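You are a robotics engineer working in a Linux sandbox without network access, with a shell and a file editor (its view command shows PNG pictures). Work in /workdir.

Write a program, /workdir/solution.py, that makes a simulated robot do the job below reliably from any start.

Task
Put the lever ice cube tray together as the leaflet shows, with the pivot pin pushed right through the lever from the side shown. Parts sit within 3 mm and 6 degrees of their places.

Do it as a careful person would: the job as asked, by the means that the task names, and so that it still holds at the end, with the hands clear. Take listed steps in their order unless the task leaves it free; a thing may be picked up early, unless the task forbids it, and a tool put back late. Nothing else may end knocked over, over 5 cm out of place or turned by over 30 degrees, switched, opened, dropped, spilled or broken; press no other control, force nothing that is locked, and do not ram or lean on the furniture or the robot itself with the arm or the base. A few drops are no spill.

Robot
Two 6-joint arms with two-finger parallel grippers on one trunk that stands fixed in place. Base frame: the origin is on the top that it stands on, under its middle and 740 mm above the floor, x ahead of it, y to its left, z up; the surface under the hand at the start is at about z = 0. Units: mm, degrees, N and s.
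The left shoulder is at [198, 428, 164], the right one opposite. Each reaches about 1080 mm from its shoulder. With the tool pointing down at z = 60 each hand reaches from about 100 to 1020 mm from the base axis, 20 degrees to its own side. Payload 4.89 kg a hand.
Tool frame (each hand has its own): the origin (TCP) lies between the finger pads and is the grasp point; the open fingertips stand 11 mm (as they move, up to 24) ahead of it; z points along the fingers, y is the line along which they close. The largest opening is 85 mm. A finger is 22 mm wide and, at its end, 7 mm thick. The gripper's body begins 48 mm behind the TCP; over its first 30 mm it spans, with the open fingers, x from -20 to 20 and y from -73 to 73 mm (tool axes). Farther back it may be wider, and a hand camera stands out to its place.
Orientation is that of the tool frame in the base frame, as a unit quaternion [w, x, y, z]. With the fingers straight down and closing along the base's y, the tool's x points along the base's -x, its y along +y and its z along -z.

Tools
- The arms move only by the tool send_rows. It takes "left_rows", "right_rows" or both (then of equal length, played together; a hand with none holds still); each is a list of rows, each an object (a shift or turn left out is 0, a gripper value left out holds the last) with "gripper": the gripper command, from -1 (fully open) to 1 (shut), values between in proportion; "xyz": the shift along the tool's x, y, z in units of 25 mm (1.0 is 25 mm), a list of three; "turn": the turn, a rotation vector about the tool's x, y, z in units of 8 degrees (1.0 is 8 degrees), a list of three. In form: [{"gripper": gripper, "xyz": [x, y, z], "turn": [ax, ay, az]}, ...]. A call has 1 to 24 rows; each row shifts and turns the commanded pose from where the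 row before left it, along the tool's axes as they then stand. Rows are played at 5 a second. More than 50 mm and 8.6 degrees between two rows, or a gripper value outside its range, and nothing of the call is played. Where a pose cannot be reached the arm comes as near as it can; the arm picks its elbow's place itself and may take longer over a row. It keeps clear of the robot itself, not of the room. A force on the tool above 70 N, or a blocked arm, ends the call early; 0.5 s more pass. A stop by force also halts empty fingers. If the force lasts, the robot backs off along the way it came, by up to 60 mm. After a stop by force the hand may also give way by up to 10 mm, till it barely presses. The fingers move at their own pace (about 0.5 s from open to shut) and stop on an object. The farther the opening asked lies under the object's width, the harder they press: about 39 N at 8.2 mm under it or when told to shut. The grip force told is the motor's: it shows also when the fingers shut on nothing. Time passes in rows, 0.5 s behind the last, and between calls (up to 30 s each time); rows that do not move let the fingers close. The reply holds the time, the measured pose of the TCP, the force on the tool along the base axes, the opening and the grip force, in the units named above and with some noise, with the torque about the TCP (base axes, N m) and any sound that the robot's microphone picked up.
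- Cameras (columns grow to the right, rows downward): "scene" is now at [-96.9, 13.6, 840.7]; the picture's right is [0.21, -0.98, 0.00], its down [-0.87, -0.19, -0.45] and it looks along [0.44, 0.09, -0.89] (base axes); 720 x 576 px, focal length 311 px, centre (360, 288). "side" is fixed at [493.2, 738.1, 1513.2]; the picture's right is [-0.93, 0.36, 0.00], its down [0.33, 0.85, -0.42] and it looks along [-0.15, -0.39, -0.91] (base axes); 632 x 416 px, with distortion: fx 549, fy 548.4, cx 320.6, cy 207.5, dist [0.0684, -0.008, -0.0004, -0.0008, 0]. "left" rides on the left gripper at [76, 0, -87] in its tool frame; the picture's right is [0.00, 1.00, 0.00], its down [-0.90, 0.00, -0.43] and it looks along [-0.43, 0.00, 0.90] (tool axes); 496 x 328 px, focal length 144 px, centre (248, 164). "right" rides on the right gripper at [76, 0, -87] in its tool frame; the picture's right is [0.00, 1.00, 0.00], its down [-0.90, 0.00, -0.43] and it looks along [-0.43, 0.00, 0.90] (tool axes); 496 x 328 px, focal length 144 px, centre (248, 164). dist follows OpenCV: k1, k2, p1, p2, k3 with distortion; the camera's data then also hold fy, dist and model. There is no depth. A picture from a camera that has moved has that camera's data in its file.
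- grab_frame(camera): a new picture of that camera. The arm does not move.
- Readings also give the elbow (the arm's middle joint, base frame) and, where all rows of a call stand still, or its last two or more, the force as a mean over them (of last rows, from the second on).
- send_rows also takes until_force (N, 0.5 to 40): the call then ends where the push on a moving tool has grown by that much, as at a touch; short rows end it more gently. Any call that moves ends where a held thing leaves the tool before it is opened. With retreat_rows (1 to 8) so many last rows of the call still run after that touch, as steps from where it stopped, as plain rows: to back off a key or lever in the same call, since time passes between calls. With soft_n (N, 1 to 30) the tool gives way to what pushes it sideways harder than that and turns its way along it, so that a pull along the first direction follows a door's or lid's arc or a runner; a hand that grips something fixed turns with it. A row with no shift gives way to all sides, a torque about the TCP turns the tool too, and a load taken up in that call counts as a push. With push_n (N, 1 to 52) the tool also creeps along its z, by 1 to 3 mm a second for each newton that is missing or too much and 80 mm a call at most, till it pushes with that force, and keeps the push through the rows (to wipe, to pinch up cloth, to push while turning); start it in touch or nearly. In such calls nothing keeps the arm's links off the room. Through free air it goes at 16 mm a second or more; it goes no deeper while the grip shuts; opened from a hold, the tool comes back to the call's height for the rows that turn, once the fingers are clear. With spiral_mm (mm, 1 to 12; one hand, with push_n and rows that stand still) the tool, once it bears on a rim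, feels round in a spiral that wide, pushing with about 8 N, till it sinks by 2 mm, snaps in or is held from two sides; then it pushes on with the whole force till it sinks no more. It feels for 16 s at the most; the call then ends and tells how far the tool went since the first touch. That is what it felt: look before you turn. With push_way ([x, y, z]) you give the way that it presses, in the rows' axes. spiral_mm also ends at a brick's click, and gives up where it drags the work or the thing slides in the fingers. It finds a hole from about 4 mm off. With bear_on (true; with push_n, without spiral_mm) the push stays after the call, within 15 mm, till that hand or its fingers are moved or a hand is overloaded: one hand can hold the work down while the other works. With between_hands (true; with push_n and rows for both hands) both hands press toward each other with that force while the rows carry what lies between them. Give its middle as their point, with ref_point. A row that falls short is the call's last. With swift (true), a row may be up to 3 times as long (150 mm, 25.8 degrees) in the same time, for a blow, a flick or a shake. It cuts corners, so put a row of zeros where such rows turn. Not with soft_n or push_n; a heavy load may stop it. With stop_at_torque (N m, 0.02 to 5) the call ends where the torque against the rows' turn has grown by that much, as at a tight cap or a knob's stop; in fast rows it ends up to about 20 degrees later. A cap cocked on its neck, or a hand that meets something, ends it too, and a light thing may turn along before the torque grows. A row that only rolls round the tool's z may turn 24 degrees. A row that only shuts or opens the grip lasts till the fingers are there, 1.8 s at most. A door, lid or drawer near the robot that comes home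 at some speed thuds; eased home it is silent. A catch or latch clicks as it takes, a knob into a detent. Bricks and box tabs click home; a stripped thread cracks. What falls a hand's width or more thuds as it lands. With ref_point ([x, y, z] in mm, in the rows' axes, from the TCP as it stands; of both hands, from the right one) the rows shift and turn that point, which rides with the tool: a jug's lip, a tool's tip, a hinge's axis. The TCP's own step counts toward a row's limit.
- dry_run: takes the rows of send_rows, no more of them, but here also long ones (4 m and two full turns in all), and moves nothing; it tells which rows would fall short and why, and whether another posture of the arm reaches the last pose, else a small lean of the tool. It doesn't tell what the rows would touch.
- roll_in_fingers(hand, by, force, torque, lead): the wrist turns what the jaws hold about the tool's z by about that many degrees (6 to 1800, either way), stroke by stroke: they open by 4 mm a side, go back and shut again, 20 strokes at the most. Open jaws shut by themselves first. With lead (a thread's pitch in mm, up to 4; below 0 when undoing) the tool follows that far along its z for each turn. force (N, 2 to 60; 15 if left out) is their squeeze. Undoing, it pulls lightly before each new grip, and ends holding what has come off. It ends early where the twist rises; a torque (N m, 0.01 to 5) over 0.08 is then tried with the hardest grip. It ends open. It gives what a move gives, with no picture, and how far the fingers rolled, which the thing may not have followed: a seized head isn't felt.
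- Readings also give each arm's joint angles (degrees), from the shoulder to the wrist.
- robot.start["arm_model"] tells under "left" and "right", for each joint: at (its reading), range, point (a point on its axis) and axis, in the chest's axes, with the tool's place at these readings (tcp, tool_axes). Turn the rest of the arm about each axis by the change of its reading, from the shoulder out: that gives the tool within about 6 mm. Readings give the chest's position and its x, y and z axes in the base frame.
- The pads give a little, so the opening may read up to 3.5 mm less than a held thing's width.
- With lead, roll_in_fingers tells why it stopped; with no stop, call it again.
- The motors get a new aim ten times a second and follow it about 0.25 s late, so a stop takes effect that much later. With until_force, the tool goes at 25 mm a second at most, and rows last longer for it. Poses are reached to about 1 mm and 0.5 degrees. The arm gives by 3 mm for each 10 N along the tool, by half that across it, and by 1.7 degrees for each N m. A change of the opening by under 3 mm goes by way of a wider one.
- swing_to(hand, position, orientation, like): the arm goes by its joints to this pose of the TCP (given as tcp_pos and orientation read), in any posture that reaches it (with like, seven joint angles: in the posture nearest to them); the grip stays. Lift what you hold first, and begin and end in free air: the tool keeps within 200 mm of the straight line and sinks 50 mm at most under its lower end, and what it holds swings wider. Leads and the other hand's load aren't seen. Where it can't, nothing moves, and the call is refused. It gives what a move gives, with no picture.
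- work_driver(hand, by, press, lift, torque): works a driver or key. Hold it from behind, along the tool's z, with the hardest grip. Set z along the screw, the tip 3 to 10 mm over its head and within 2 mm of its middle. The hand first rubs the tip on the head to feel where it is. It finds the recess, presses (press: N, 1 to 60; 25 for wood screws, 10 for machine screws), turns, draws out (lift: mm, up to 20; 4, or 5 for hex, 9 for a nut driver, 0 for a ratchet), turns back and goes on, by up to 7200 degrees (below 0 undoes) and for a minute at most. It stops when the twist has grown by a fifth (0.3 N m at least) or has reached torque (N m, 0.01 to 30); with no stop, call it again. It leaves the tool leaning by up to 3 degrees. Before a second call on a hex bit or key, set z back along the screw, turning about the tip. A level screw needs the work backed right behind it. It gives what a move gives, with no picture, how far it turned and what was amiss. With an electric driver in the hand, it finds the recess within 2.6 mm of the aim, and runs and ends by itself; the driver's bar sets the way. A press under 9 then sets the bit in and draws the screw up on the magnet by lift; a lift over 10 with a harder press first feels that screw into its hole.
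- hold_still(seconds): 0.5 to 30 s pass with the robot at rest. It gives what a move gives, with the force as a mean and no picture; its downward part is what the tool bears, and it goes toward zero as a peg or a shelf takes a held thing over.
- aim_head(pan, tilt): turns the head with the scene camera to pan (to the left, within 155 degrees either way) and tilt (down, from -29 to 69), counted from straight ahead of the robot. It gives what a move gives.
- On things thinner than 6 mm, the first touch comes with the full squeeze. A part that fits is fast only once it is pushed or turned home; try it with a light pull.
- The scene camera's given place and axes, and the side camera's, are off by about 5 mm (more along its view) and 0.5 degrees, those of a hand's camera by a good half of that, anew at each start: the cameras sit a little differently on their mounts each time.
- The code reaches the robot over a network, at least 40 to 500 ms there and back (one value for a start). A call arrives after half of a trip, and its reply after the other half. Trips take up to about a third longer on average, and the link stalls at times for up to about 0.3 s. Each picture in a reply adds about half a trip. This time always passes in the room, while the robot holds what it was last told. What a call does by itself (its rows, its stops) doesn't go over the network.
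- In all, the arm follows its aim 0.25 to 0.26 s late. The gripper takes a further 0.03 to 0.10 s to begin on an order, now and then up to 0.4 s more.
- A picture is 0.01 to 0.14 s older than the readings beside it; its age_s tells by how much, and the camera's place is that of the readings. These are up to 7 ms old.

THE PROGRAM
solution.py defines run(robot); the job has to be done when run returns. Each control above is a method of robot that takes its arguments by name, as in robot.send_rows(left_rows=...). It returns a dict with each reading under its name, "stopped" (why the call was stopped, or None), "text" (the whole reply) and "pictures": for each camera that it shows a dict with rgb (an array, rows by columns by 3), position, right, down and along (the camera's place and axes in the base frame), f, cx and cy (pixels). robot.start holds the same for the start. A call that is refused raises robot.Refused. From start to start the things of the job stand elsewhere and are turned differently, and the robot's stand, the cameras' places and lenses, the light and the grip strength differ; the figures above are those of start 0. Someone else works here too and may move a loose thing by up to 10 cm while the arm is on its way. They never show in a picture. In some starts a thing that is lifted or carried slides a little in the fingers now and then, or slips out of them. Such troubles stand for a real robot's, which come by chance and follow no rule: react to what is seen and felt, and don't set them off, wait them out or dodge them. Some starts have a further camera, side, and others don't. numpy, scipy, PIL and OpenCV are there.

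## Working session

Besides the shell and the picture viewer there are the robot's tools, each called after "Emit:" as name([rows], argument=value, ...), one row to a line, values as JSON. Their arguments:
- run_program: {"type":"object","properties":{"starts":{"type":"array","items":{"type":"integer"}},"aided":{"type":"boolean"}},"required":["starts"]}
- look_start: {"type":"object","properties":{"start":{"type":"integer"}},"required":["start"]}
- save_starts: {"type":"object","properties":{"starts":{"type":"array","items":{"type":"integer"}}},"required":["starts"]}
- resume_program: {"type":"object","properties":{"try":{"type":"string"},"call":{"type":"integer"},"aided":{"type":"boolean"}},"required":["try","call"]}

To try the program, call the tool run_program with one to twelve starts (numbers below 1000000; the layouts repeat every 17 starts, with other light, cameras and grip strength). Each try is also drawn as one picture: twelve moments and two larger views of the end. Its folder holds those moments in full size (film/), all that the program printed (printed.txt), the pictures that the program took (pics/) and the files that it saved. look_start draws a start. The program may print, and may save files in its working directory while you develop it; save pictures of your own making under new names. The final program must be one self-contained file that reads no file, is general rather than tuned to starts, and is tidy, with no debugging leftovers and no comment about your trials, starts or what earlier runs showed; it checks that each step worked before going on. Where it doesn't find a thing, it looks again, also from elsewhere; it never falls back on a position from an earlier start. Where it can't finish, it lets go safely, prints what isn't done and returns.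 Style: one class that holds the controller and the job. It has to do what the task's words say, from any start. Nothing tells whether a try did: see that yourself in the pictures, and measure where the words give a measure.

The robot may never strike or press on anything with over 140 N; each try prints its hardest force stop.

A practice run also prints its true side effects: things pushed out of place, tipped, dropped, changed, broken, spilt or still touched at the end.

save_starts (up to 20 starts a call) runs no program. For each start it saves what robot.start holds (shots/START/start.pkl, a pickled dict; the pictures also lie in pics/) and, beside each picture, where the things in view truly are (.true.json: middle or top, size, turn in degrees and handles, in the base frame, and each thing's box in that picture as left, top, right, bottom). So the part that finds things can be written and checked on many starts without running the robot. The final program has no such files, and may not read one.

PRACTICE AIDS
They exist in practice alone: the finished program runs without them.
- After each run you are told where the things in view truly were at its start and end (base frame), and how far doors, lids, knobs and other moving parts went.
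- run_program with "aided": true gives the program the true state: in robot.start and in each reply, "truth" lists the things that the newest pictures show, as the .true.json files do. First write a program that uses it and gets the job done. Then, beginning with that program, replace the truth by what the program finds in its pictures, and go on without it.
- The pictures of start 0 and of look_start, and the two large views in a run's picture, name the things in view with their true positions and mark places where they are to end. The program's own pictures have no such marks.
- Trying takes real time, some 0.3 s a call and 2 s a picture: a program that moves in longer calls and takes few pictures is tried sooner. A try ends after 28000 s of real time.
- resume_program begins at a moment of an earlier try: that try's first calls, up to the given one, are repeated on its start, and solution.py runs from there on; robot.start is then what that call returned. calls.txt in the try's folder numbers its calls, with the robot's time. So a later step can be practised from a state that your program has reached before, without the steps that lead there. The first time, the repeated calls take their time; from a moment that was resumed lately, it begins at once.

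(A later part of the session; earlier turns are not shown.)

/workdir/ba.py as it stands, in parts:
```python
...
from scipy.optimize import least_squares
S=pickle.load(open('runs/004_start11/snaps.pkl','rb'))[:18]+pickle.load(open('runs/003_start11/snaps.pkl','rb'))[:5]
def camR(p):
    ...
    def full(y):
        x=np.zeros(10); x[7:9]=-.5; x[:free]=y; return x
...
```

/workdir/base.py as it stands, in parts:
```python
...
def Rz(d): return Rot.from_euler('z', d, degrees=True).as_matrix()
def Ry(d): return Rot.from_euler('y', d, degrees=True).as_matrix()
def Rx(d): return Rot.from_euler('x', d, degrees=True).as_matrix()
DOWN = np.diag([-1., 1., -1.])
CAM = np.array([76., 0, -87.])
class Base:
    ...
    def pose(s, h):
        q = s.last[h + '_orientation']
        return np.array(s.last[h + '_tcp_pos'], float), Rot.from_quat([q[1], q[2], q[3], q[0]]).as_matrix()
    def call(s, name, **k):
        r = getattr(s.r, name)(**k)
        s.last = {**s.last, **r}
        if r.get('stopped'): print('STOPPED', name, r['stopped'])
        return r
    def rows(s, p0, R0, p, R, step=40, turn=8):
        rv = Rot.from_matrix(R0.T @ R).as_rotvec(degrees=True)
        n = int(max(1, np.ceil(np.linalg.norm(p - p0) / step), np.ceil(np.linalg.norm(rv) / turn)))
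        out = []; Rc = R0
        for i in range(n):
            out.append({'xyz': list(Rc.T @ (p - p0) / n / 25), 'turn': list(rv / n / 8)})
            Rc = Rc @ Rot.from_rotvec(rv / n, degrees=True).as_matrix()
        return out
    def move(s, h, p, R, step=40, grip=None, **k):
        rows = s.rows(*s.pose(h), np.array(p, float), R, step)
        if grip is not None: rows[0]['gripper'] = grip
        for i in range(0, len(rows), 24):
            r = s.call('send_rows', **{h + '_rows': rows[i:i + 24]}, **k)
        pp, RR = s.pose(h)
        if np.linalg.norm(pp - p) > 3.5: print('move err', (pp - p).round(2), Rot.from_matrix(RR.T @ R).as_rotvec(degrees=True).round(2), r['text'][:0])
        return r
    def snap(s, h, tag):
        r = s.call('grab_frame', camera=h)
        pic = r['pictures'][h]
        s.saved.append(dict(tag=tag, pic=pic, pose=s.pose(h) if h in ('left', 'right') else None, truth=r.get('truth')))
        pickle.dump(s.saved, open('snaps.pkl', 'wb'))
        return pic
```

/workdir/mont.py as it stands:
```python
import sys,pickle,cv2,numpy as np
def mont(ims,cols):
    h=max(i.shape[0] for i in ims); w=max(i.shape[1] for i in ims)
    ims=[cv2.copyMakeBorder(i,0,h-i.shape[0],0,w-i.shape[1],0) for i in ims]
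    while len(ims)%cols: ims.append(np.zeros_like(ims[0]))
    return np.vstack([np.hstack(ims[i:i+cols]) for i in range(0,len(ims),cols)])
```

```bash
cd /workdir; cat > t1.py <<'EOF'
import pickle,cv2,numpy as np
from scipy.spatial.transform import Rotation as Rot
np.set_printoptions(suppress=True,linewidth=150)
def camR(p):
    R=np.array([p['right'],p['down'],p['along']]).T
    u,_,v=np.linalg.svd(R); return u@v
for run in ('002_start4','003_start11','004_start11'):
    S=[s for s in pickle.load(open(f'runs/{run}/snaps.pkl','rb')) if 'held' not in s['tag']]
    M=Rot.from_matrix([s['pose'][1].T@camR(s['pic']) for s in S]); m=M.mean(); print(m.as_matrix().round(4), (m.inv()*M).as_rotvec(degrees=True).std(0))
    A=[];B=[]
    for s in S:
        R=camR(s['pic'])@m.as_matrix().T
        A.append(np.c_[R,np.eye(3)]); B.append(s['pic']['position']-s['pose'][0])
    x=np.linalg.lstsq(np.vstack(A),np.concatenate(B),rcond=None)[0]; print(x.round(2))
    res=(np.vstack(A)@x-np.concatenate(B)).reshape(-1,3); print(res.std(0))
    if run[:3]=='003':
        for s,r in zip(S,res): print(s['tag'],s['pose'][0],r.round(2))
for s in range(17):
    d=pickle.load(open(f'shots/{s}/start.pkl','rb'))
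    print(s,*[((d['pictures'][h]['position']-d[h+'_tcp_pos']).round(1), (np.array(d['arm_model'][h]['tcp'])+d['chest position']-d[h+'_tcp_pos']).round(1)) for h in('left','right')])
EOF
python3 t1.py
```

```text
[[ 0.0011 -0.9022 -0.4313]
 [ 1.      0.0006  0.0013]
 [-0.0009 -0.4313  0.9022]] [0.06904851 0.06793839 0.07178097]
[ 76.67  -0.36 -86.51  -0.68   0.11  -0.02]
[0.22597337 0.23503147 0.24771741]
[[-0.0003 -0.9024 -0.4309]
 [ 1.     -0.0004  0.    ]
 [-0.0002 -0.4309  0.9024]] [0.08206043 0.05951202 0.06683587]
[ 76.22   0.   -86.82  -1.07   0.32  -0.35]
[0.16446505 0.19135659 0.1429403 ]
spine_far [ 490.8 -424.6  142.6] [-0.06  0.11  0.09]
spine_side-80 [ 533.5 -348.6   93.9] [0.05 0.41 0.05]
spine_side0 [ 527.9 -427.3   94.3] [0.18 0.49 0.13]
spine_side90 [ 520.  -518.4   93.7] [-0.22 -0.17  0.01]
spine_top90 [ 574.4 -520.6   93.8] [-0.14 -0.12  0.01]
spine_top0 [ 581.7 -432.4   92.5] [-0.09  0.03 -0.15]
spine_top-80 [ 587.  -351.4   93.6] [ 0.09 -0.19 -0.18]
rail_top-60 [ 498.6 -316.7   63.5] [-0.13  0.05  0.14]
rail_top60 [ 476.7 -433.6   62.8] [-0.28 -0.17 -0.19]
lever_top70 [ 417.5 -433.2   57.2] [ 0.19 -0.02 -0.05]
lever_top-70 [ 417.5 -433.2   57.2] [ 0.19 -0.02 -0.06]
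pan_top115 [ 330.2 -203.5   77.6] [ 0.07 -0.16 -0.21]
pan_top-115 [260.6  16.7  77.8] [-0.18 -0.09  0.09]
pin_top [ 570.7 -126.1   48.2] [-0.06 -0.24 -0.08]
pin_side [467.6 -63.7  66.2] [-0.24  0.35  0.07]
div_top [455.2  84.8 102.7] [ 0.39 -0.15  0.  ]
div_face [364.2 135.9 104.5] [ 0.23 -0.13 -0.2 ]
div_face2 [369.9 150.8  88.5] [-0.08 -0.2  -0.17]
pan_end0 [174.3 -54.9 161. ] [-0.13  0.02 -0.02]
pan_end [139.5  42.9  82.1] [-0.02  0.07 -0.09]
rail_end [ 416.9 -186.5  162.9] [0.07 0.11 0.03]
lever_side0 [ 308.1 -259.1  177.2] [-0.    0.1   0.19]
lever_side-70 [ 302.2 -260.9  172.7] [-0.    0.05  0.35]
lever_side80 [ 301.4 -262.6  171.3] [ 0.15 -0.16  0.21]
[[ 0.0004 -0.9026 -0.4305]
 [ 1.      0.0006 -0.0001]
 [ 0.0004 -0.4305  0.9026]] [0.05855459 0.0901205  0.05633021]
[ 76.34   0.04 -86.71  -0.99   0.32  -0.18]
[0.14857096 0.14589404 0.14987863]
0 (array([-76.8,   0.3,  86.6]), array([ 0. ,  0.1, -0.1])) (array([-75.7,   0.5,  86.5]), array([ 0.1,  0. , -0.2]))
1 (array([-76. ,  -0.6,  86.4]), array([ 0.1, -0.2,  0.1])) (array([-77. ,  -0.1,  86.5]), array([ 0.1, -0.3,  0. ]))
2 (array([-77.1,   0.1,  86.5]), array([-0.1,  0.1,  0.1])) (array([-75.9,   0.5,  86.6]), array([-0.2, -0.1,  0.2]))
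3 (array([-77.1,   0.3,  86.3]), array([-0.1, -0.1, -0.1])) (array([-75.8,   0.8,  86.4]), array([-0.4, -0.2,  0.2]))
4 (array([-75.9,  -0.6,  86.7]), array([0.1, 0. , 0. ])) (array([-77.3,  -0.3,  86.6]), array([0.1, 0. , 0. ]))
5 (array([-76.9,   0.4,  86.5]), array([0. , 0.1, 0.1])) (array([-75.7,   0.5,  86.5]), array([-0.1,  0. ,  0.1]))
6 (array([-77.1,   0.4,  86.4]), array([-0.2,  0. ,  0. ])) (array([-75.7,   0.3,  86.6]), array([-0.1, -0.2,  0. ]))
7 (array([-76.3,  -0.6,  86.8]), array([0.1, 0.2, 0.1])) (array([-77.2,   0.3,  86.6]), array([0.3, 0.2, 0. ]))
8 (array([-75.9,   0.4,  86.6]), array([-0. ,  0.2, -0.2])) (array([-76. ,  -0.6,  86.6]), array([ 0. ,  0.3, -0.1]))
9 (array([-76.9,  -0.1,  86.4]), array([ 0. ,  0. , -0.5])) (array([-76. ,   1.2,  86.4]), array([ 0.1,  0.1, -0.3]))
10 (array([-76. ,  -0.6,  86.6]), array([-0.1,  0.1,  0.1])) (array([-77. ,   0.1,  86.5]), array([ 0.1,  0.2, -0.2]))
11 (array([-75.9,  -0.7,  86.4]), array([0. , 0. , 0.2])) (array([-77.1,   0.1,  86.5]), array([ 0.1, -0.2,  0.3]))
12 (array([-75.7,   0.4,  86.7]), array([ 0. ,  0.1, -0.1])) (array([-76.4,  -0.7,  86.7]), array([ 0.2,  0.2, -0.1]))
13 (array([-76.4,   0.4,  86.7]), array([ 0.1, -0.1,  0. ])) (array([-75.7,  -0.1,  86.5]), array([ 0. , -0.1, -0.1]))
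14 (array([-76.9,  -0.5,  86.5]), array([ 0.1, -0.1,  0.1])) (array([-76.3,   1. ,  86.4]), array([0.2, 0.1, 0. ]))
15 (array([-76.2,   0.4,  86.6]), array([-0. , -0.1,  0. ])) (array([-75.6,  -0.4,  86.6]), array([-0.1, -0.1,  0.1]))
16 (array([-76.5,  -0.6,  86.6]), array([0. , 0.1, 0.1])) (array([-77.6,   0.6,  86.4]), array([ 0.1, -0.2,  0. ]))
```

```bash
cd /workdir; cat > rect.py <<'EOF'
import pickle,cv2,numpy as np
from scipy.spatial.transform import Rotation as Rot
from mont import mont
from base import Rz,Rx,Ry
X=np.array([0.789,-0.161,5.301,-0.317,-0.564,0.042])
def camR(p):
    R=np.array([p['right'],p['down'],p['along']]).T
    u,_,v=np.linalg.svd(R); return u@v
def proj(s,P):
    p=s['pic']; R=camR(p); o=p['position']+R@X[:3]; R=R@Rot.from_rotvec(X[3:],degrees=True).as_matrix()
    c=(P-o)@R
    return c[...,:2]/c[...,2:]*p['f']+[p['cx']-.5,p['cy']-.5]
def rect(s,c,R,axes,fixed,ur,vr,k=10,gain=1.3):
    u=np.arange(ur[0],ur[1],1/k); v=np.arange(vr[1],vr[0],-1/k)
    U,V=np.meshgrid(u,v); P=np.full(U.shape+(3,),float(fixed)); P[...,axes[0]]=U; P[...,axes[1]]=V
    uv=proj(s,P@R.T+c).astype('f4')
    im=cv2.remap(s['pic']['rgb'][...,::-1].copy(),uv[...,0],uv[...,1],cv2.INTER_CUBIC)
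    im=np.clip(im*gain,0,255).astype('uint8'); ov=im.copy()
    for a in range(int(np.ceil(ur[0]/5))*5,int(ur[1]),5):
        x=int(round((a-ur[0])*k)); cv2.line(ov,(x,0),(x,9999),(0,255,0),1)
        if a%10==0: cv2.putText(im,str(a),(x+2,12),0,.45,(0,255,255)); cv2.putText(ov,str(a),(x+2,12),0,.45,(0,255,255))
    for a in range(int(np.ceil(vr[0]/5))*5,int(vr[1]),5):
        y=int(round((vr[1]-a)*k)); cv2.line(ov,(0,y),(9999,y),(0,255,0),1)
        if a%10==0: cv2.putText(im,str(a),(2,y-2),0,.45,(0,255,255)); cv2.putText(ov,str(a),(2,y-2),0,.45,(0,255,255))
    return cv2.addWeighted(im,.75,ov,.25,0)
A=pickle.load(open('runs/003_start11/snaps.pkl','rb')); B=pickle.load(open('runs/004_start11/snaps.pkl','rb'))
bias=np.array([0,0,0])
if __name__=='__main__':
    sp=np.array([486,-425,5.]); R=Rz(-94)
    a=rect(A[3],sp,R,(0,2),-1.2,(40,128),(-4,66))
    b=rect(A[1],sp,R,(0,2),-1.2,(-128,-40),(-4,66))
    dv=np.array([351,114,5.]); R=Rz(-119)
    c=rect(A[17],dv,R,(1,2),1.2,(-55,55),(-4,54),8)
    pn=np.array([196,-126,0.]); R=Rz(-72)
    d=rect(A[19],pn,R,(1,2),-113,(-22,22),(-4,44),10)
    e=rect(A[19],pn,R,(1,2),-123,(-22,22),(-4,44),10)
    cv2.imwrite('v/a.png',np.vstack([mont([b,a],2),mont([c,mont([d,e],2)],2)]))
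EOF
python3 rect.py
```

```text
(no output)
```

View /workdir/v/a.png

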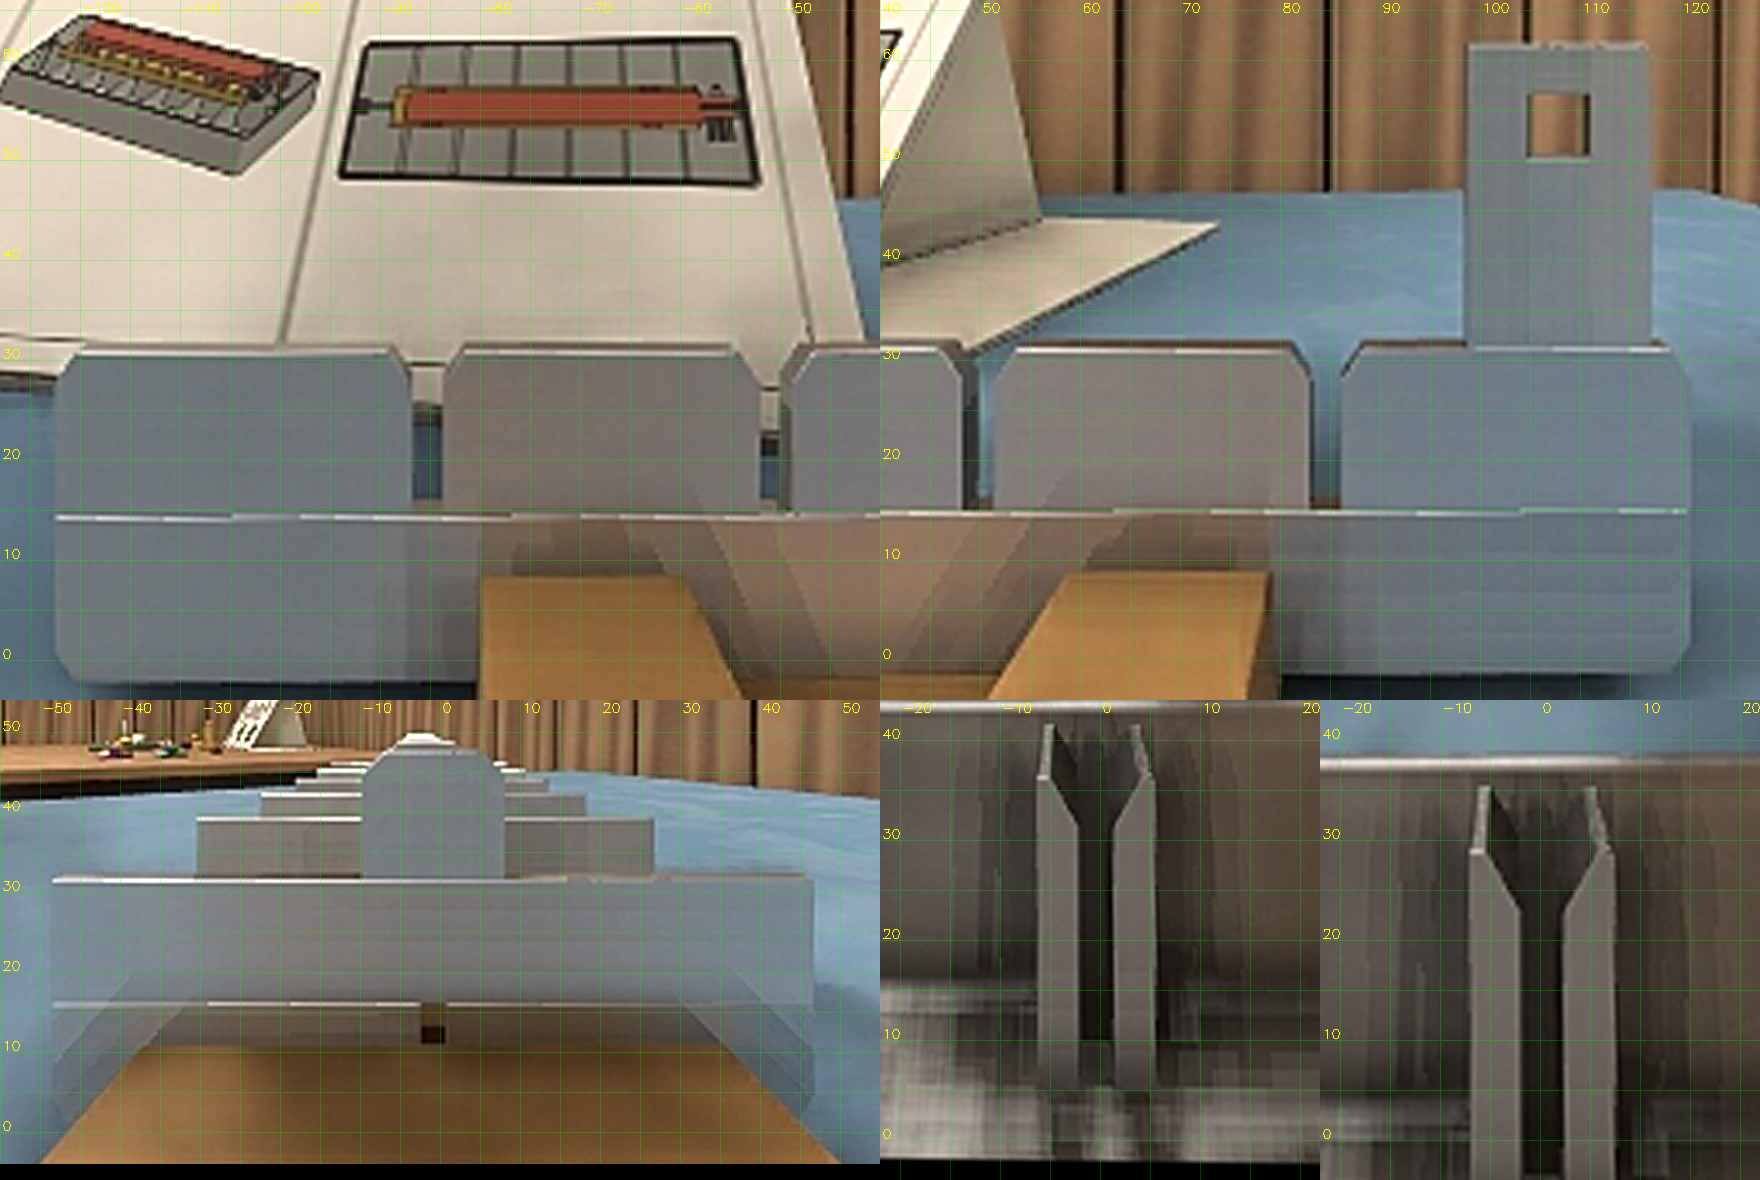

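```bash
cd /workdir; cat > e4.py <<'EOF'
def run(robot):
    b = Base(robot)
    TT = robot.start['truth']
    T = {t['name']: t for t in TT}
    h = 'right'
    b.move('left', [350,450,340], DOWN)
    b.move(h, [400,-250,250], DOWN)
    def mv(hh,p,R,**k):
        b.move(hh,p,R,**k); b.move(hh,p,R)
    def grip(hh,g):
        b.call('send_rows', **{hh+'_rows':[{'gripper':g}]}); print(hh,g,b.last[hh+'_width'], b.last[hh+'_grasp_force'])
    Rv=Rz(90)@Ry(-64.5)@DOWN
    def view(tag, tgt, dist):
        b.move(h, np.array(tgt)-[0,dist,0]-Rv@CAM, Rv); b.call('hold_still', seconds=0.5); b.snap(h, tag); b.saved[-1]['other']=b.pose('left')
    for name,zg,put in (('lever',30,[380,-150]),('link rail',32,None),('divider',58,None),('pivot pin',25,None)):
        t=T[name] if name!='divider' else min((t for t in TT if t['name']==name),key=lambda t:t['centre'][1])
        c=np.array(t['centre']); yaw=t['yaw']+180
        if name=='divider': yaw-=90
        if name=='pivot pin': yaw-=90
        if put:
            R=Rz(yaw)@DOWN
            mv(h,[c[0],c[1],150],R,grip=-0.2); mv(h,[c[0],c[1],zg],R); grip(h,1); mv(h,[c[0],c[1],150],R)
            yaw=90; R=Rz(yaw)@DOWN; c=put
            mv(h,[c[0],c[1],150],R); mv(h,[c[0],c[1],zg+.5],R); grip(h,-.2); mv(h,[c[0],c[1],200],R)
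        b.move(h,[400,-600,300],DOWN)
        R=Rz(yaw)@DOWN
        b.move('left',[350,100,300],Rz(45)@DOWN)
        g=np.array([c[0],c[1],0.])+Rz(yaw)@[{'lever':60,'link rail':50,'divider':0,'pivot pin':-12}[name],0,0]
        mv('left',g+[0,0,150],R,grip=-0.2 if name!='divider' else .5); mv('left',g+[0,0,zg],R); grip('left',1)
        b.snap('left',name+'_grip')
        mv('left',g+[0,0,150],R); b.snap('left',name+'_held')
        P=np.array([420,40,330.]); 
        b.move(h,[400,-450,300],Rz(90)@DOWN); b.move(h,[400,-350,300],Rv)
        xs={'lever':(-150,-100,20),'link rail':(-125,),'divider':(0,),'pivot pin':(0,)}[name]
        far=name in('divider','pivot pin')
        mv('left',P,DOWN)
        for x in xs: view(name+'_side',P+[x,0,-20 if not far else -35],(55 if x<-60 else 130) if not far else 125)
        b.move(h,[400,-350,300],Rv)
        mv('left',P,Rx(-90)@DOWN)
        for x in xs: view(name+'_under',P+[x,-24,-10 if x<-60 else 0],(55 if x<-60 else 130))
        b.move(h,[400,-350,300],Rv)
        mv('left',P,DOWN)
        mv('left',P,Rz(90)@DOWN)
        view(name+'_end',P+[0,{'lever':-163,'link rail':-146,'divider':-60,'pivot pin':-40}[name],-20],45 if not far else 80)
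        b.move(h,[400,-350,300],Rv)
        b.move(h,[400,-450,300],Rz(90)@DOWN); b.move(h,[400,-600,300],DOWN)
        mv('left',g+[0,0,150],R)
        if name in('divider','pivot pin'): g=g+[60,-60,0] if name=='divider' else g; mv('left',g+[0,0,150],R)
        mv('left',g+[0,0,zg+.5-(4 if name=='divider' else 0)],R); grip('left',-.2); b.snap('left',name+'_put')
        b.move('left',g+[0,0,200],R); b.move('left',[350,300,300],Rz(45)@DOWN)
    pickle.dump(b.saved, open('snaps.pkl', 'wb'))
EOF
cat base.py e4.py > solution.py
```

```text
(no output)
```

Emit:
run_program(starts=[11], aided=true)

```text
start 11: the program ran to its end; ended at 365 s after 204 calls; force stops 2, the hardest at 80 N; side effects: none; picture: runs/005_start11/film.png
truly, at the start (base frame, mm): ice cube pan middle [196.0, -126.0, 19.0], turned -72.0 degrees; slotted spine middle [486.0, -425.0, 36.0], turned -94.0 degrees; divider middle [452.0, 298.0, 29.0], turned -119.0 degrees; divider middle [432.0, 261.0, 29.0], turned -119.0 degrees; divider middle [412.0, 224.0, 29.0], turned -119.0 degrees; divider middle [391.0, 188.0, 29.0], turned -119.0 degrees; divider middle [371.0, 151.0, 29.0], turned -119.0 degrees; divider middle [351.0, 114.0, 29.0], turned -119.0 degrees; link rail middle [384.0, -355.0, 18.0], turned -101.0 degrees; lever middle [260.0, -394.0, 10.0], turned -74.0 degrees; pivot pin middle [457.0, -126.0, 7.0], turned -89.0 degrees; leaflet middle [670.0, -233.0, 133.0], turned -103.0 degrees; divider stand middle [402.0, 206.0, 9.0], turned -119.0 degrees; spine stand middle [486.0, -425.0, 8.0], turned -94.0 degrees; rail rest middle [384.0, -355.0, 6.0], turned -101.0 degrees
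truly, at the end (base frame, mm): ice cube pan middle [196.0, -126.0, 19.0], turned -72.0 degrees; slotted spine middle [486.0, -425.0, 36.0], turned -94.0 degrees; divider middle [452.0, 298.0, 29.0], turned -119.0 degrees; divider middle [432.0, 261.0, 29.0], turned -119.0 degrees; divider middle [412.0, 224.0, 29.0], turned -119.0 degrees; divider middle [391.0, 188.0, 29.0], turned -119.0 degrees; divider middle [371.0, 151.0, 29.0], turned -119.0 degrees; divider middle [410.0, 54.0, 24.0], turned -119.0 degrees; link rail middle [383.0, -361.0, 18.0], turned -102.0 degrees; lever middle [260.0, -394.0, 10.0], turned -74.0 degrees; pivot pin middle [458.0, -126.0, 7.0], turned -89.0 degrees; divider stand middle [402.0, 206.0, 9.0], turned -119.0 degrees; spine stand middle [486.0, -425.0, 8.0], turned -94.0 degrees; rail rest middle [383.0, -363.0, 6.0], turned -100.0 degrees
move err [-0.2  0.3 40.5] [ 0.3   0.21 -0.06] 
move err [-0.1  0.1 39.8] [ 0.23  0.11 -0.06] 
right 1 0.0 21.1
right -0.2 51.7 0.1
left 1 0.0 23.3
STOPPED send_rows stopped in row 3 (left hand): the force on the tool passed its limit at 80 N (the readings are from after the stop) (hand on the other arm); the commanded pose is now the measured one
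move err [-79.1   46.36  -3.54] [-5.78 -2.03  2.4 ] 
left -0.2 50.9 0.1
left 1 30.1 28.7
move err [ 0.1 -3.4  1.5] [-0.14  0.32  0.09] 
STOPPED send_rows stopped in row 4 (left hand): the force on the tool passed its limit at 70 N (the readings are from after the stop); the commanded pose is now the measured one
move err [ -24.8 -288.8 -154.1] [ 2.91  1.94 66.31] 
move err [ 2.26  2.82 -0.1 ] [-0.04  0.41  0.29] 
left -0.2 51.3 0.0
move err [-0.64  1.22 -4.5 ] [-0.1  -0.23 -0.2 ] 
move err [ 1.7 -0.4 -3.4] [-0.53 -0.22 -0.23] 
left 1 2.6 23.6
move err [-0.8  2.2  8.6] [ 0.11 -1.32  0.03] 
left -0.2 51.1 0.0
left 1 14.8 29.4
move err [  0.4  -10.64   3.56] [-0.23  2.61  0.24] 
move err [-0.3  8.5 19.4] [ 0.06 -2.99  0.25] 
left -0.2 51.6 0.0
```

```bash
cd /workdir; python3 -c "
from mont import *
S=pickle.load(open('runs/005_start11/snaps.pkl','rb'))
print([(i,s['tag']) for i,s in enumerate(S)])
f=lambda s,k=1:cv2.resize(s['pic']['rgb'][::k,::k,::-1][84:244,128:368],None,fx=2,fy=2,interpolation=cv2.INTER_CUBIC)
cv2.imwrite('v/a.png',mont([f(s,1 if ('held' in s['tag'] or 'grip' in s['tag']) else -1) for s in S[12:] if 'put' not in s['tag'] and 'grip' not in s['tag']][:12],3))
"
```

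```text
[(0, 'lever_grip'), (1, 'lever_held'), (2, 'lever_side'), (3, 'lever_side'), (4, 'lever_side'), (5, 'lever_under'), (6, 'lever_under'), (7, 'lever_under'), (8, 'lever_end'), (9, 'lever_put'), (10, 'link rail_grip'), (11, 'link rail_held'), (12, 'link rail_side'), (13, 'link rail_under'), (14, 'link rail_end'), (15, 'link rail_put'), (16, 'divider_grip'), (17, 'divider_held'), (18, 'divider_side'), (19, 'divider_under'), (20, 'divider_end'), (21, 'divider_put'), (22, 'pivot pin_grip'), (23, 'pivot pin_held'), (24, 'pivot pin_side'), (25, 'pivot pin_under'), (26, 'pivot pin_end'), (27, 'pivot pin_put')]
```

View /workdir/v/a.png

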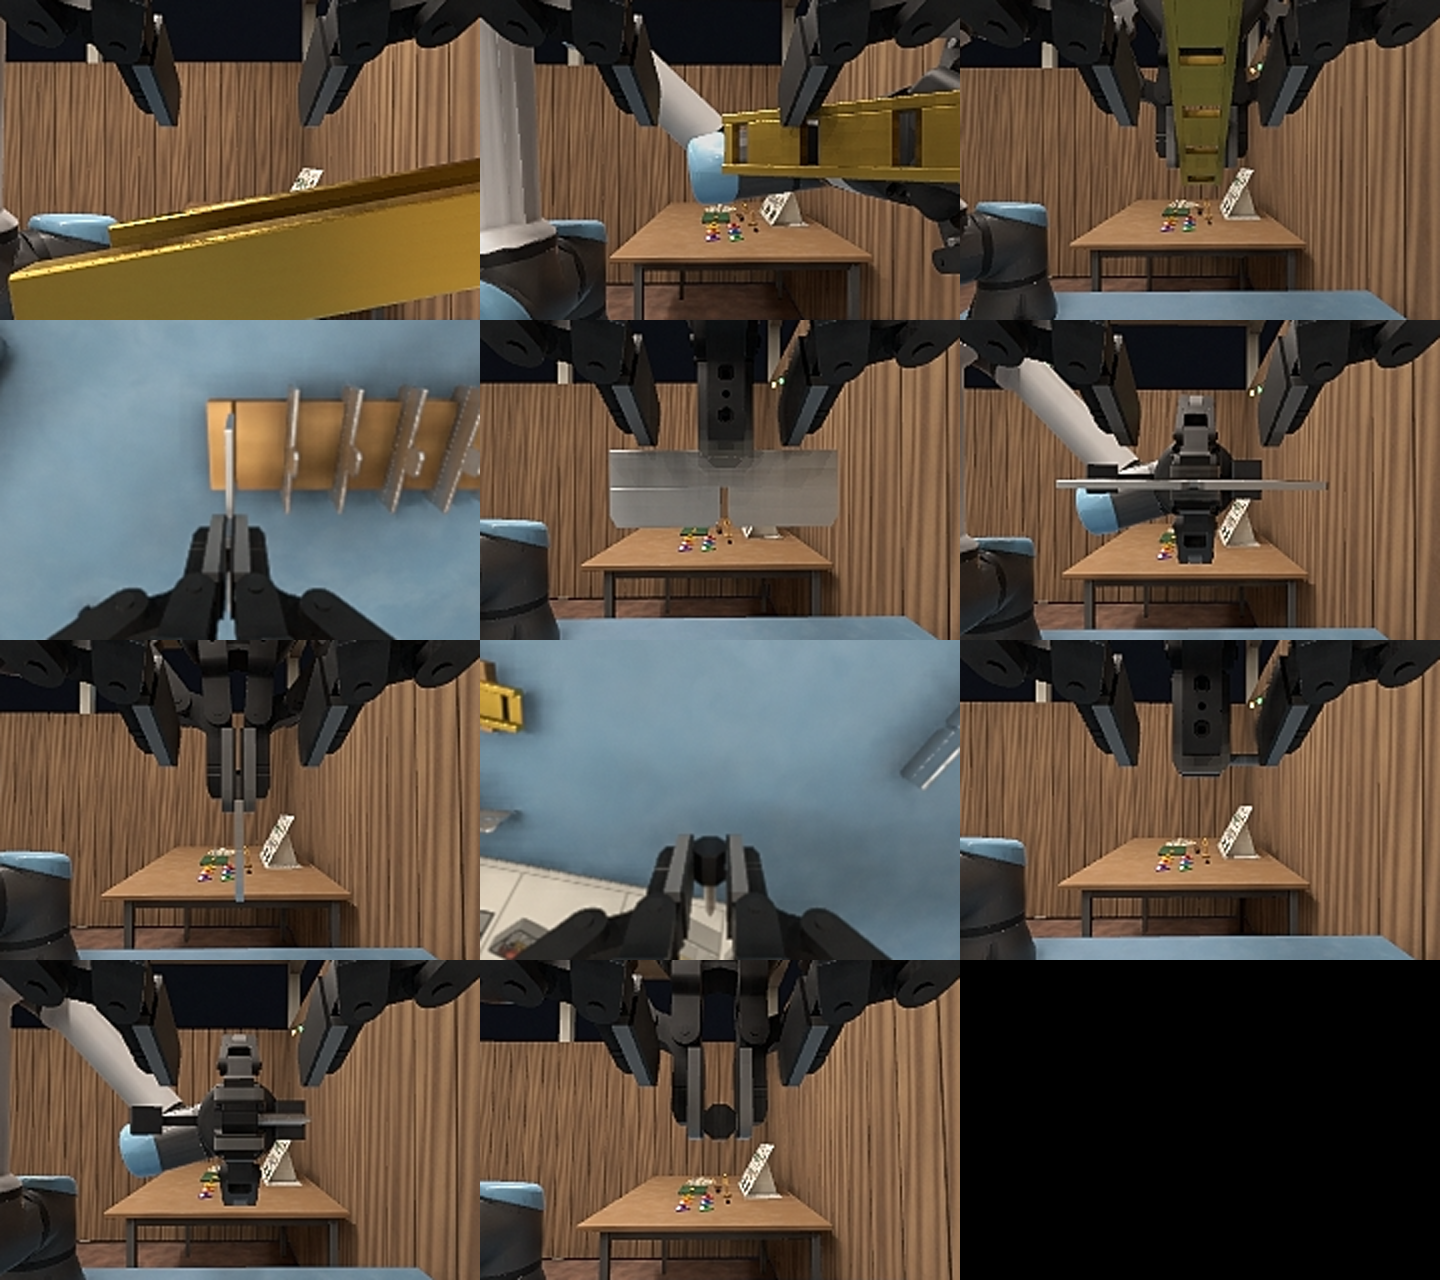

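```bash
cd /workdir; cat > e5.py <<'EOF'
def run(robot):
    b = Base(robot)
    T = {t['name']: t for t in robot.start['truth']}
    h = 'right'
    b.move('left', [300,650,340], DOWN)
    b.move(h, [400,-400,250], DOWN); b.move(h, [400,-400,250], DOWN)
    def dry(path):
        p,R=b.pose(h); rows=[]
        for q,Q in path:
            rows+=b.rows(p,R,np.array(q,float),Q,step=1000,turn=170); p,R=np.array(q,float),Q
        return robot.dry_run(right_rows=rows)
    r=dry([([260,-394,150],Rz(106)@DOWN),([260,-394,30],Rz(106)@DOWN)]); print({k:v for k,v in r.items()})
    r=dry([([400,-394,150],Rz(106)@DOWN)]); print({k:v for k,v in r.items()})
    for yaw in (90,-90,0,170):
        for rad in (150,175,200,225,250):
            R=Rz(yaw)@DOWN
            r=dry([([400,-420,200],R),([60+rad,-420,200],R),([60+rad,-420,30],R)]); print(yaw,rad,r['text'][:330])
EOF
cat base.py e5.py > solution.py
```

```text
(no output)
```

Emit:
run_program(starts=[11], aided=true)

```text
start 11: the program ran to its end; ended at 14 s after 25 calls; force stops 0; side effects: none; picture: runs/006_start11/film.png
truly, at the start (base frame, mm): ice cube pan middle [196.0, -126.0, 19.0], turned -72.0 degrees; slotted spine middle [486.0, -425.0, 36.0], turned -94.0 degrees; divider middle [452.0, 298.0, 29.0], turned -119.0 degrees; divider middle [432.0, 261.0, 29.0], turned -119.0 degrees; divider middle [412.0, 224.0, 29.0], turned -119.0 degrees; divider middle [391.0, 188.0, 29.0], turned -119.0 degrees; divider middle [371.0, 151.0, 29.0], turned -119.0 degrees; divider middle [351.0, 114.0, 29.0], turned -119.0 degrees; link rail middle [384.0, -355.0, 18.0], turned -101.0 degrees; lever middle [260.0, -394.0, 10.0], turned -74.0 degrees; pivot pin middle [457.0,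 -126.0, 7.0], turned -89.0 degrees; leaflet middle [670.0, -233.0, 133.0], turned -103.0 degrees; divider stand middle [402.0, 206.0, 9.0], turned -119.0 degrees; spine stand middle [486.0, -425.0, 8.0], turned -94.0 degrees; rail rest middle [384.0, -355.0, 6.0], turned -101.0 degrees
truly, at the end (base frame, mm): ice cube pan middle [196.0, -126.0, 19.0], turned -72.0 degrees; slotted spine middle [486.0, -425.0, 36.0], turned -94.0 degrees; divider middle [452.0, 298.0, 29.0], turned -119.0 degrees; divider middle [432.0, 261.0, 29.0], turned -119.0 degrees; divider middle [412.0, 224.0, 29.0], turned -119.0 degrees; divider middle [391.0, 188.0, 29.0], turned -119.0 degrees; divider middle [371.0, 151.0, 29.0], turned -119.0 degrees; divider middle [351.0, 114.0, 29.0], turned -119.0 degrees; link rail middle [384.0, -355.0, 18.0], turned -101.0 degrees; lever middle [260.0, -394.0, 10.0], turned -74.0 degrees; pivot pin middle [457.0, -126.0, 7.0], turned -89.0 degrees; rail rest middle [384.0, -355.0, 6.0], turned -101.0 degrees; spine stand middle [486.0, -425.0, 8.0], turned -94.0 degrees; leaflet middle [670.0, -233.0, 133.0], turned -103.0 degrees
3: the arm would meet the robot's body; short by 24.0 mm and 0.0 degrees; no clear posture reaches the last pose from here; it does with the tool turned by [0.0, 15.0, 0.0] degrees about the base axes)
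-90 250 every row is in reach
0 150 right hand would fall short: row 2, 3 (row 2: the arm would meet the robot's body; short by 34.0 mm and 0.0 degrees; no clear posture reaches the last pose from here; it does with the tool turned by [-21.0, 21.0, 0.0] degrees about the base axes)
0 175 right hand would fall short: row 2, 3 (row 2: the arm would meet the robot's body; short by 9.0 mm and 0.0 degrees; no clear posture reaches the last pose from here; it does with the tool turned by [0.0, 15.0, 0.0] degrees about the base axes)
0 200 right hand would fall short: row 3 (row 3: the arm would meet the robot's body; short by 41.0 mm and 0.0 degrees; no clear posture reaches the last pose from here; it does with the tool turned by [-15.0, 0.0, 0.0] degrees about the base axes)
0 225 right hand would fall short: row 3 (row 3: the arm would meet the robot's body; short by 24.0 mm and 0.0 degrees; no clear posture reaches the last pose from here; it does with the tool turned by [-11.0, 11.0, 0.0] degrees about the base axes)
0 250 every row is in reach
170 150 right hand would fall short: row 2, 3, 4 (row 2: joint 6 at its end (1 is at the shoulder); short by 6.0 mm and 18.0 degrees; no clear posture reaches the last pose from here; it does with the tool turned by [-30.0, 5.0, 0.0] degrees about the base axes)
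170 175 right hand would fall short: row 2, 3, 4 (row 2: joint 6 at its end (1 is at the shoulder); short by 6.0 mm and 18.0 degrees; no clear posture reaches the last pose from here; it does with the tool turned by [-15.0, 3.0, 0.0] degrees about the base axes)
170 200 right hand would fall short: row 2, 3, 4 (row 2: joint 6 at its end (1 is at the shoulder); short by 6.0 mm and 18.0 degrees; no clear posture reaches the last pose from here; it does with the tool turned by [-12.0, -9.0, 0.0] degrees about the base axes)
170 225 right hand would fall short: row 2, 3, 4 (row 2: joint 6 at its end (1 is at the shoulder); short by 6.0 mm and 18.0 degrees; no clear posture reaches the last pose from here; it does with the tool turned by [-12.0, -9.0, 0.0] degrees about the base axes)
170 250 right hand would fall short: row 2, 3, 4 (row 2: joint 6 at its end (1 is at the shoulder); short by 6.0 mm and 18.0 degrees; another posture of the arm reaches the last pose)
```

```bash
cd /workdir; head -14 runs/006*/printed.txt | cut -c1-900
```

```text
{'stopped': None, 'text': "right hand would fall short: row 2 (row 2: the arm would meet the robot's body; short by 39.0 mm and 0.0 degrees; no clear posture reaches the last pose from here; it does with the tool turned by [-14.0, -4.0, 0.0] degrees about the base axes)", 'right hand would fall short': "row 2 (row 2: the arm would meet the robot's body; short by 39.0 mm and 0.0 degrees; no clear posture reaches the last pose from here; it does with the tool turned by [-14.0, -4.0, 0.0] degrees about the base axes)", 'truth': [{'name': 'ice cube pan', 'centre': [196.0, -126.0, 19.0], 'size': [250.0, 104.0, 38.0], 'yaw': -72.0, 'tilt': 0, 'foot_top_z': [0.0, 38.0]}, {'name': 'slotted spine', 'centre': [486.0, -425.0, 36.0], 'size': [242.0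, 3.0, 62.0], 'yaw': -94.0, 'tilt': 0, 'foot_top_z': [5.0, 67.0]}, {'name': 'divider', 'centre': [452.0, 298.0, 29.0], 'size': [3.0, 95.0, 48.0], 'yaw': -
{'stopped': None, 'text': 'every row is in reach', 'every row is in reach': '', 'truth': [{'name': 'ice cube pan', 'centre': [196.0, -126.0, 19.0], 'size': [250.0, 104.0, 38.0], 'yaw': -72.0, 'tilt': 0, 'foot_top_z': [0.0, 38.0]}, {'name': 'slotted spine', 'centre': [486.0, -425.0, 36.0], 'size': [242.0, 3.0, 62.0], 'yaw': -94.0, 'tilt': 0, 'foot_top_z': [5.0, 67.0]}, {'name': 'divider', 'centre': [452.0, 298.0, 29.0], 'size': [3.0, 95.0, 48.0], 'yaw': -119.0, 'tilt': 0, 'foot_top_z': [5.0, 53.0]}, {'name': 'divider', 'centre': [432.0, 261.0, 29.0], 'size': [3.0, 95.0, 48.0], 'yaw': -119.0, 'tilt': 0, 'foot_top_z': [5.0, 53.0]}, {'name': 'divider', 'centre': [412.0, 224.0, 29.0], 'size': [3.0, 95.0, 48.0], 'yaw': -119.0, 'tilt': 0, 'foot_top_z': [5.0, 53.0]}, {'name': 'divider', 'centre': [391.0, 188.0, 29.0], 'size': [3.0, 95.0, 48.0], 'yaw': -119.0, 'tilt': 0, 'foot_top_z': [5.0, 53.0]
90 150 right hand would fall short: row 2, 3 (row 2: the arm would meet the robot's body; short by 30.0 mm and 0.0 degrees; no clear posture reaches the last pose from here)
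90 175 right hand would fall short: row 2, 3 (row 2: the arm would meet the robot's body; short by 5.0 mm and 0.0 degrees; no clear posture reaches the last pose from here; it does with the tool turned by [0.0, 15.0, 0.0] degrees about the base axes)
90 200 right hand would fall short: row 3 (row 3: the arm would meet the robot's body; short by 41.0 mm and 0.0 degrees; no clear posture reaches the last pose from here; it does with the tool turned by [-15.0, 0.0, 0.0] degrees about the base axes)
90 225 right hand would fall short: row 3 (row 3: the arm would meet the robot's body; short by 24.0 mm and 0.0 degrees; no clear posture reaches the last pose from here; it does with the tool turned by [-11.0, -11.0, 0.0] degrees about the base axes)
90 250 every row is in reach
-90 150 right hand would fall short: row 2, 3 (row 2: the arm would meet the robot's body; short by 30.0 mm and 0.0 degrees; no clear posture reaches the last pose from here)
-90 175 right hand would fall short: row 2, 3 (row 2: the arm would meet the robot's body; short by 5.0 mm and 0.0 degrees; no clear posture reaches the last pose from here; it does with the tool turned by [0.0, 15.0, 0.0] degrees about the base axes)
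-90 200 right hand would fall short: row 3 (row 3: the arm would meet the robot's body; short by 41.0 mm and 0.0 degrees; no clear posture reaches the last pose from here; it does with the tool turned by [0.0, 15.0, 0.0] degrees about the base axes)
-90 225 right hand would fall short: row 3 (row 3: the arm would meet the robot's body; short by 24.0 mm and 0.0 degrees; no clear posture reaches the last pose from here; it does with the tool turned by [0.0, 15.0, 0.0] degrees about the base axes)
-90 250 every row is in reach
0 150 right hand would fall short: row 2, 3 (row 2: the arm would meet the robot's body; short by 34.0 mm and 0.0 degrees; no clear posture reaches the last pose from here; it does with the tool turned by [-21.0, 21.0, 0.0] degrees about the base axes)
0 175 right hand would fall short: row 2, 3 (row 2: the arm would meet the robot's body; short by 9.0 mm and 0.0 degrees; no clear posture reaches the last pose from here; it does with the tool turned by [0.0, 15.0, 0.0] degrees about the base axes)
```

```bash
cd /workdir; cat > e4.py <<'EOF'
def run(robot):
    b = Base(robot)
    TT = robot.start['truth']
    T = {t['name']: t for t in TT}
    h = 'right'
    b.move('left', [350,450,340], DOWN)
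    b.move(h, [400,-250,250], DOWN)
    def mv(hh,p,R,**k):
        b.move(hh,p,R,**k); b.move(hh,p,R)
    def grip(hh,g):
        b.call('send_rows', **{hh+'_rows':[{'gripper':g}]}); print(hh,g,b.last[hh+'_width'], b.last[hh+'_grasp_force'])
    Rv=Rz(90)@Ry(-64.5)@DOWN
    def view(tag, tgt, dist):
        b.move(h, np.array(tgt)-[0,dist,0]-Rv@CAM, Rv); b.call('hold_still', seconds=0.5); b.snap(h, tag); b.saved[-1]['other']=b.pose('left')
    t=T['lever']; c=np.array(t['centre']); name='lever'
    R=Rz(t['yaw']+180)@Ry(-22)@DOWN
    g=np.array([c[0],c[1],8])-R[:,2]*20
    mv(h,g+[0,0,100],R,grip=-0.2); mv(h,g,R); grip(h,1); b.snap(h,'lean_grip'); mv(h,g+[0,0,100],R); b.snap(h,'lean_held')
    R=Rz(90)@Ry(-22)@DOWN; c=np.array([380,-130,0.]); g=np.array([c[0],c[1],8.5])-R[:,2]*20
    mv(h,g+[0,0,100],R); b.snap(h,'lean_held2'); mv(h,g,R); grip(h,-.2); mv(h,g+[0,0,150],R)
    b.move(h,[400,-600,300],Rz(90)@DOWN)
    R=Rz(90)@DOWN; zg=29
    b.move('left',[350,100,300],Rz(45)@DOWN)
    g=c+[0,20,0]
    mv('left',g+[0,0,150],R,grip=-0.2); mv('left',g+[0,0,zg],R); grip('left',1)
    b.snap('left',name+'_grip')
    mv('left',g+[0,0,150],R); b.snap('left',name+'_held')
    P=np.array([400,40,330.]); 
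    mv('left',P,R)
    b.move(h,[400,-450,300],Rz(90)@DOWN); b.move(h,[400,-250,300],Rv)
    mv('left',P,DOWN)
    for x,d in((-115,50),(-70,130),(40,130)): view(name+'_side',P+[x,0,-19],d)
    b.move(h,[400,-350,300],Rv)
    mv('left',P,Rx(-90)@DOWN)
    for x,d in((-115,50),(-70,130),(40,130)): view(name+'_under',P+[x,-29,0],d)
    b.move(h,[400,-350,300],Rv)
    mv('left',P,DOWN)
    mv('left',P,Rz(90)@DOWN)
    view(name+'_end',P+[0,-123,-19],45)
    b.move(h,[400,-350,300],Rv)
    b.snap('left',name+'_held')
    pickle.dump(b.saved, open('snaps.pkl', 'wb'))
EOF
cat base.py e4.py > solution.py
```

```text
(no output)
```

Emit:
run_program(starts=[11], aided=true)

```text
start 11: the program ran to its end; ended at 104 s after 67 calls; force stops 1, the hardest at 81 N; side effects: none; picture: runs/007_start11/film.png
truly, at the start (base frame, mm): ice cube pan middle [196.0, -126.0, 19.0], turned -72.0 degrees; slotted spine middle [486.0, -425.0, 36.0], turned -94.0 degrees; divider middle [452.0, 298.0, 29.0], turned -119.0 degrees; divider middle [432.0, 261.0, 29.0], turned -119.0 degrees; divider middle [412.0, 224.0, 29.0], turned -119.0 degrees; divider middle [391.0, 188.0, 29.0], turned -119.0 degrees; divider middle [371.0, 151.0, 29.0], turned -119.0 degrees; divider middle [351.0, 114.0, 29.0], turned -119.0 degrees; link rail middle [384.0, -355.0, 18.0], turned -101.0 degrees; lever middle [260.0, -394.0, 10.0], turned -74.0 degrees; pivot pin middle [457.0, -126.0, 7.0], turned -89.0 degrees; leaflet middle [670.0, -233.0, 133.0], turned -103.0 degrees; divider stand middle [402.0, 206.0, 9.0], turned -119.0 degrees; spine stand middle [486.0, -425.0, 8.0], turned -94.0 degrees; rail rest middle [384.0, -355.0, 6.0], turned -101.0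 degrees
truly, at the end (base frame, mm): ice cube pan middle [196.0, -126.0, 19.0], turned -72.0 degrees; slotted spine middle [486.0, -425.0, 36.0], turned -94.0 degrees; divider middle [452.0, 298.0, 29.0], turned -119.0 degrees; divider middle [432.0, 261.0, 29.0], turned -119.0 degrees; divider middle [412.0, 224.0, 29.0], turned -119.0 degrees; divider middle [391.0, 188.0, 29.0], turned -119.0 degrees; divider middle [371.0, 151.0, 29.0], turned -119.0 degrees; divider middle [351.0, 114.0, 29.0], turned -119.0 degrees; link rail middle [384.0, -355.0, 18.0], turned -101.0 degrees; lever middle [260.0, -394.0, 10.0], turned -74.0 degrees; pivot pin middle [457.0, -126.0, 7.0], turned -89.0 degrees; rail rest middle [384.0, -355.0, 6.0], turned -101.0 degrees; spine stand middle [486.0, -425.0, 8.0], turned -94.0 degrees; leaflet middle [670.0, -233.0, 133.0], turned -103.0 degrees; divider stand middle [402.0, 206.0, 9.0], turned -119.0 degrees
move err [23.73 25.5  21.46] [ -3.33  -2.37 -17.98] 
move err [13.53 14.5  11.26] [-1.82 -1.35 -9.74] 
move err [ 13.03  14.6  111.46] [-1.68 -1.31 -9.84] 
move err [ 13.23  14.4  110.66] [-1.68 -1.31 -9.84] 
right 1 0.1 21.3
right -0.2 51.5 0.0
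left 1 0.2 23.4
STOPPED send_rows stopped in row 3 (left hand): the force on the tool passed its limit at 81 N (the readings are from after the stop) (hand on the other arm); the commanded pose is now the measured one
move err [-76.8    0.66   2.86] [-1.71  0.79  0.79]
```

```bash
cd /workdir; python3 -c "
from mont import *
S=pickle.load(open('runs/007_start11/snaps.pkl','rb'))
print([(i,s['tag']) for i,s in enumerate(S)])
f=lambda s,k=1:cv2.resize(s['pic']['rgb'][::k,::k,::-1][94:234,118:378],None,fx=2,fy=2,interpolation=cv2.INTER_CUBIC)
g=lambda s:s['pic']['rgb'][:280,:,::-1]
cv2.imwrite('v/a.png',mont([f(s,-1) for s in S[5:12]]+[g(S[2]),g(S[12])],3))
"
```

```text
[(0, 'lean_grip'), (1, 'lean_held'), (2, 'lean_held2'), (3, 'lever_grip'), (4, 'lever_held'), (5, 'lever_side'), (6, 'lever_side'), (7, 'lever_side'), (8, 'lever_under'), (9, 'lever_under'), (10, 'lever_under'), (11, 'lever_end'), (12, 'lever_held')]
```

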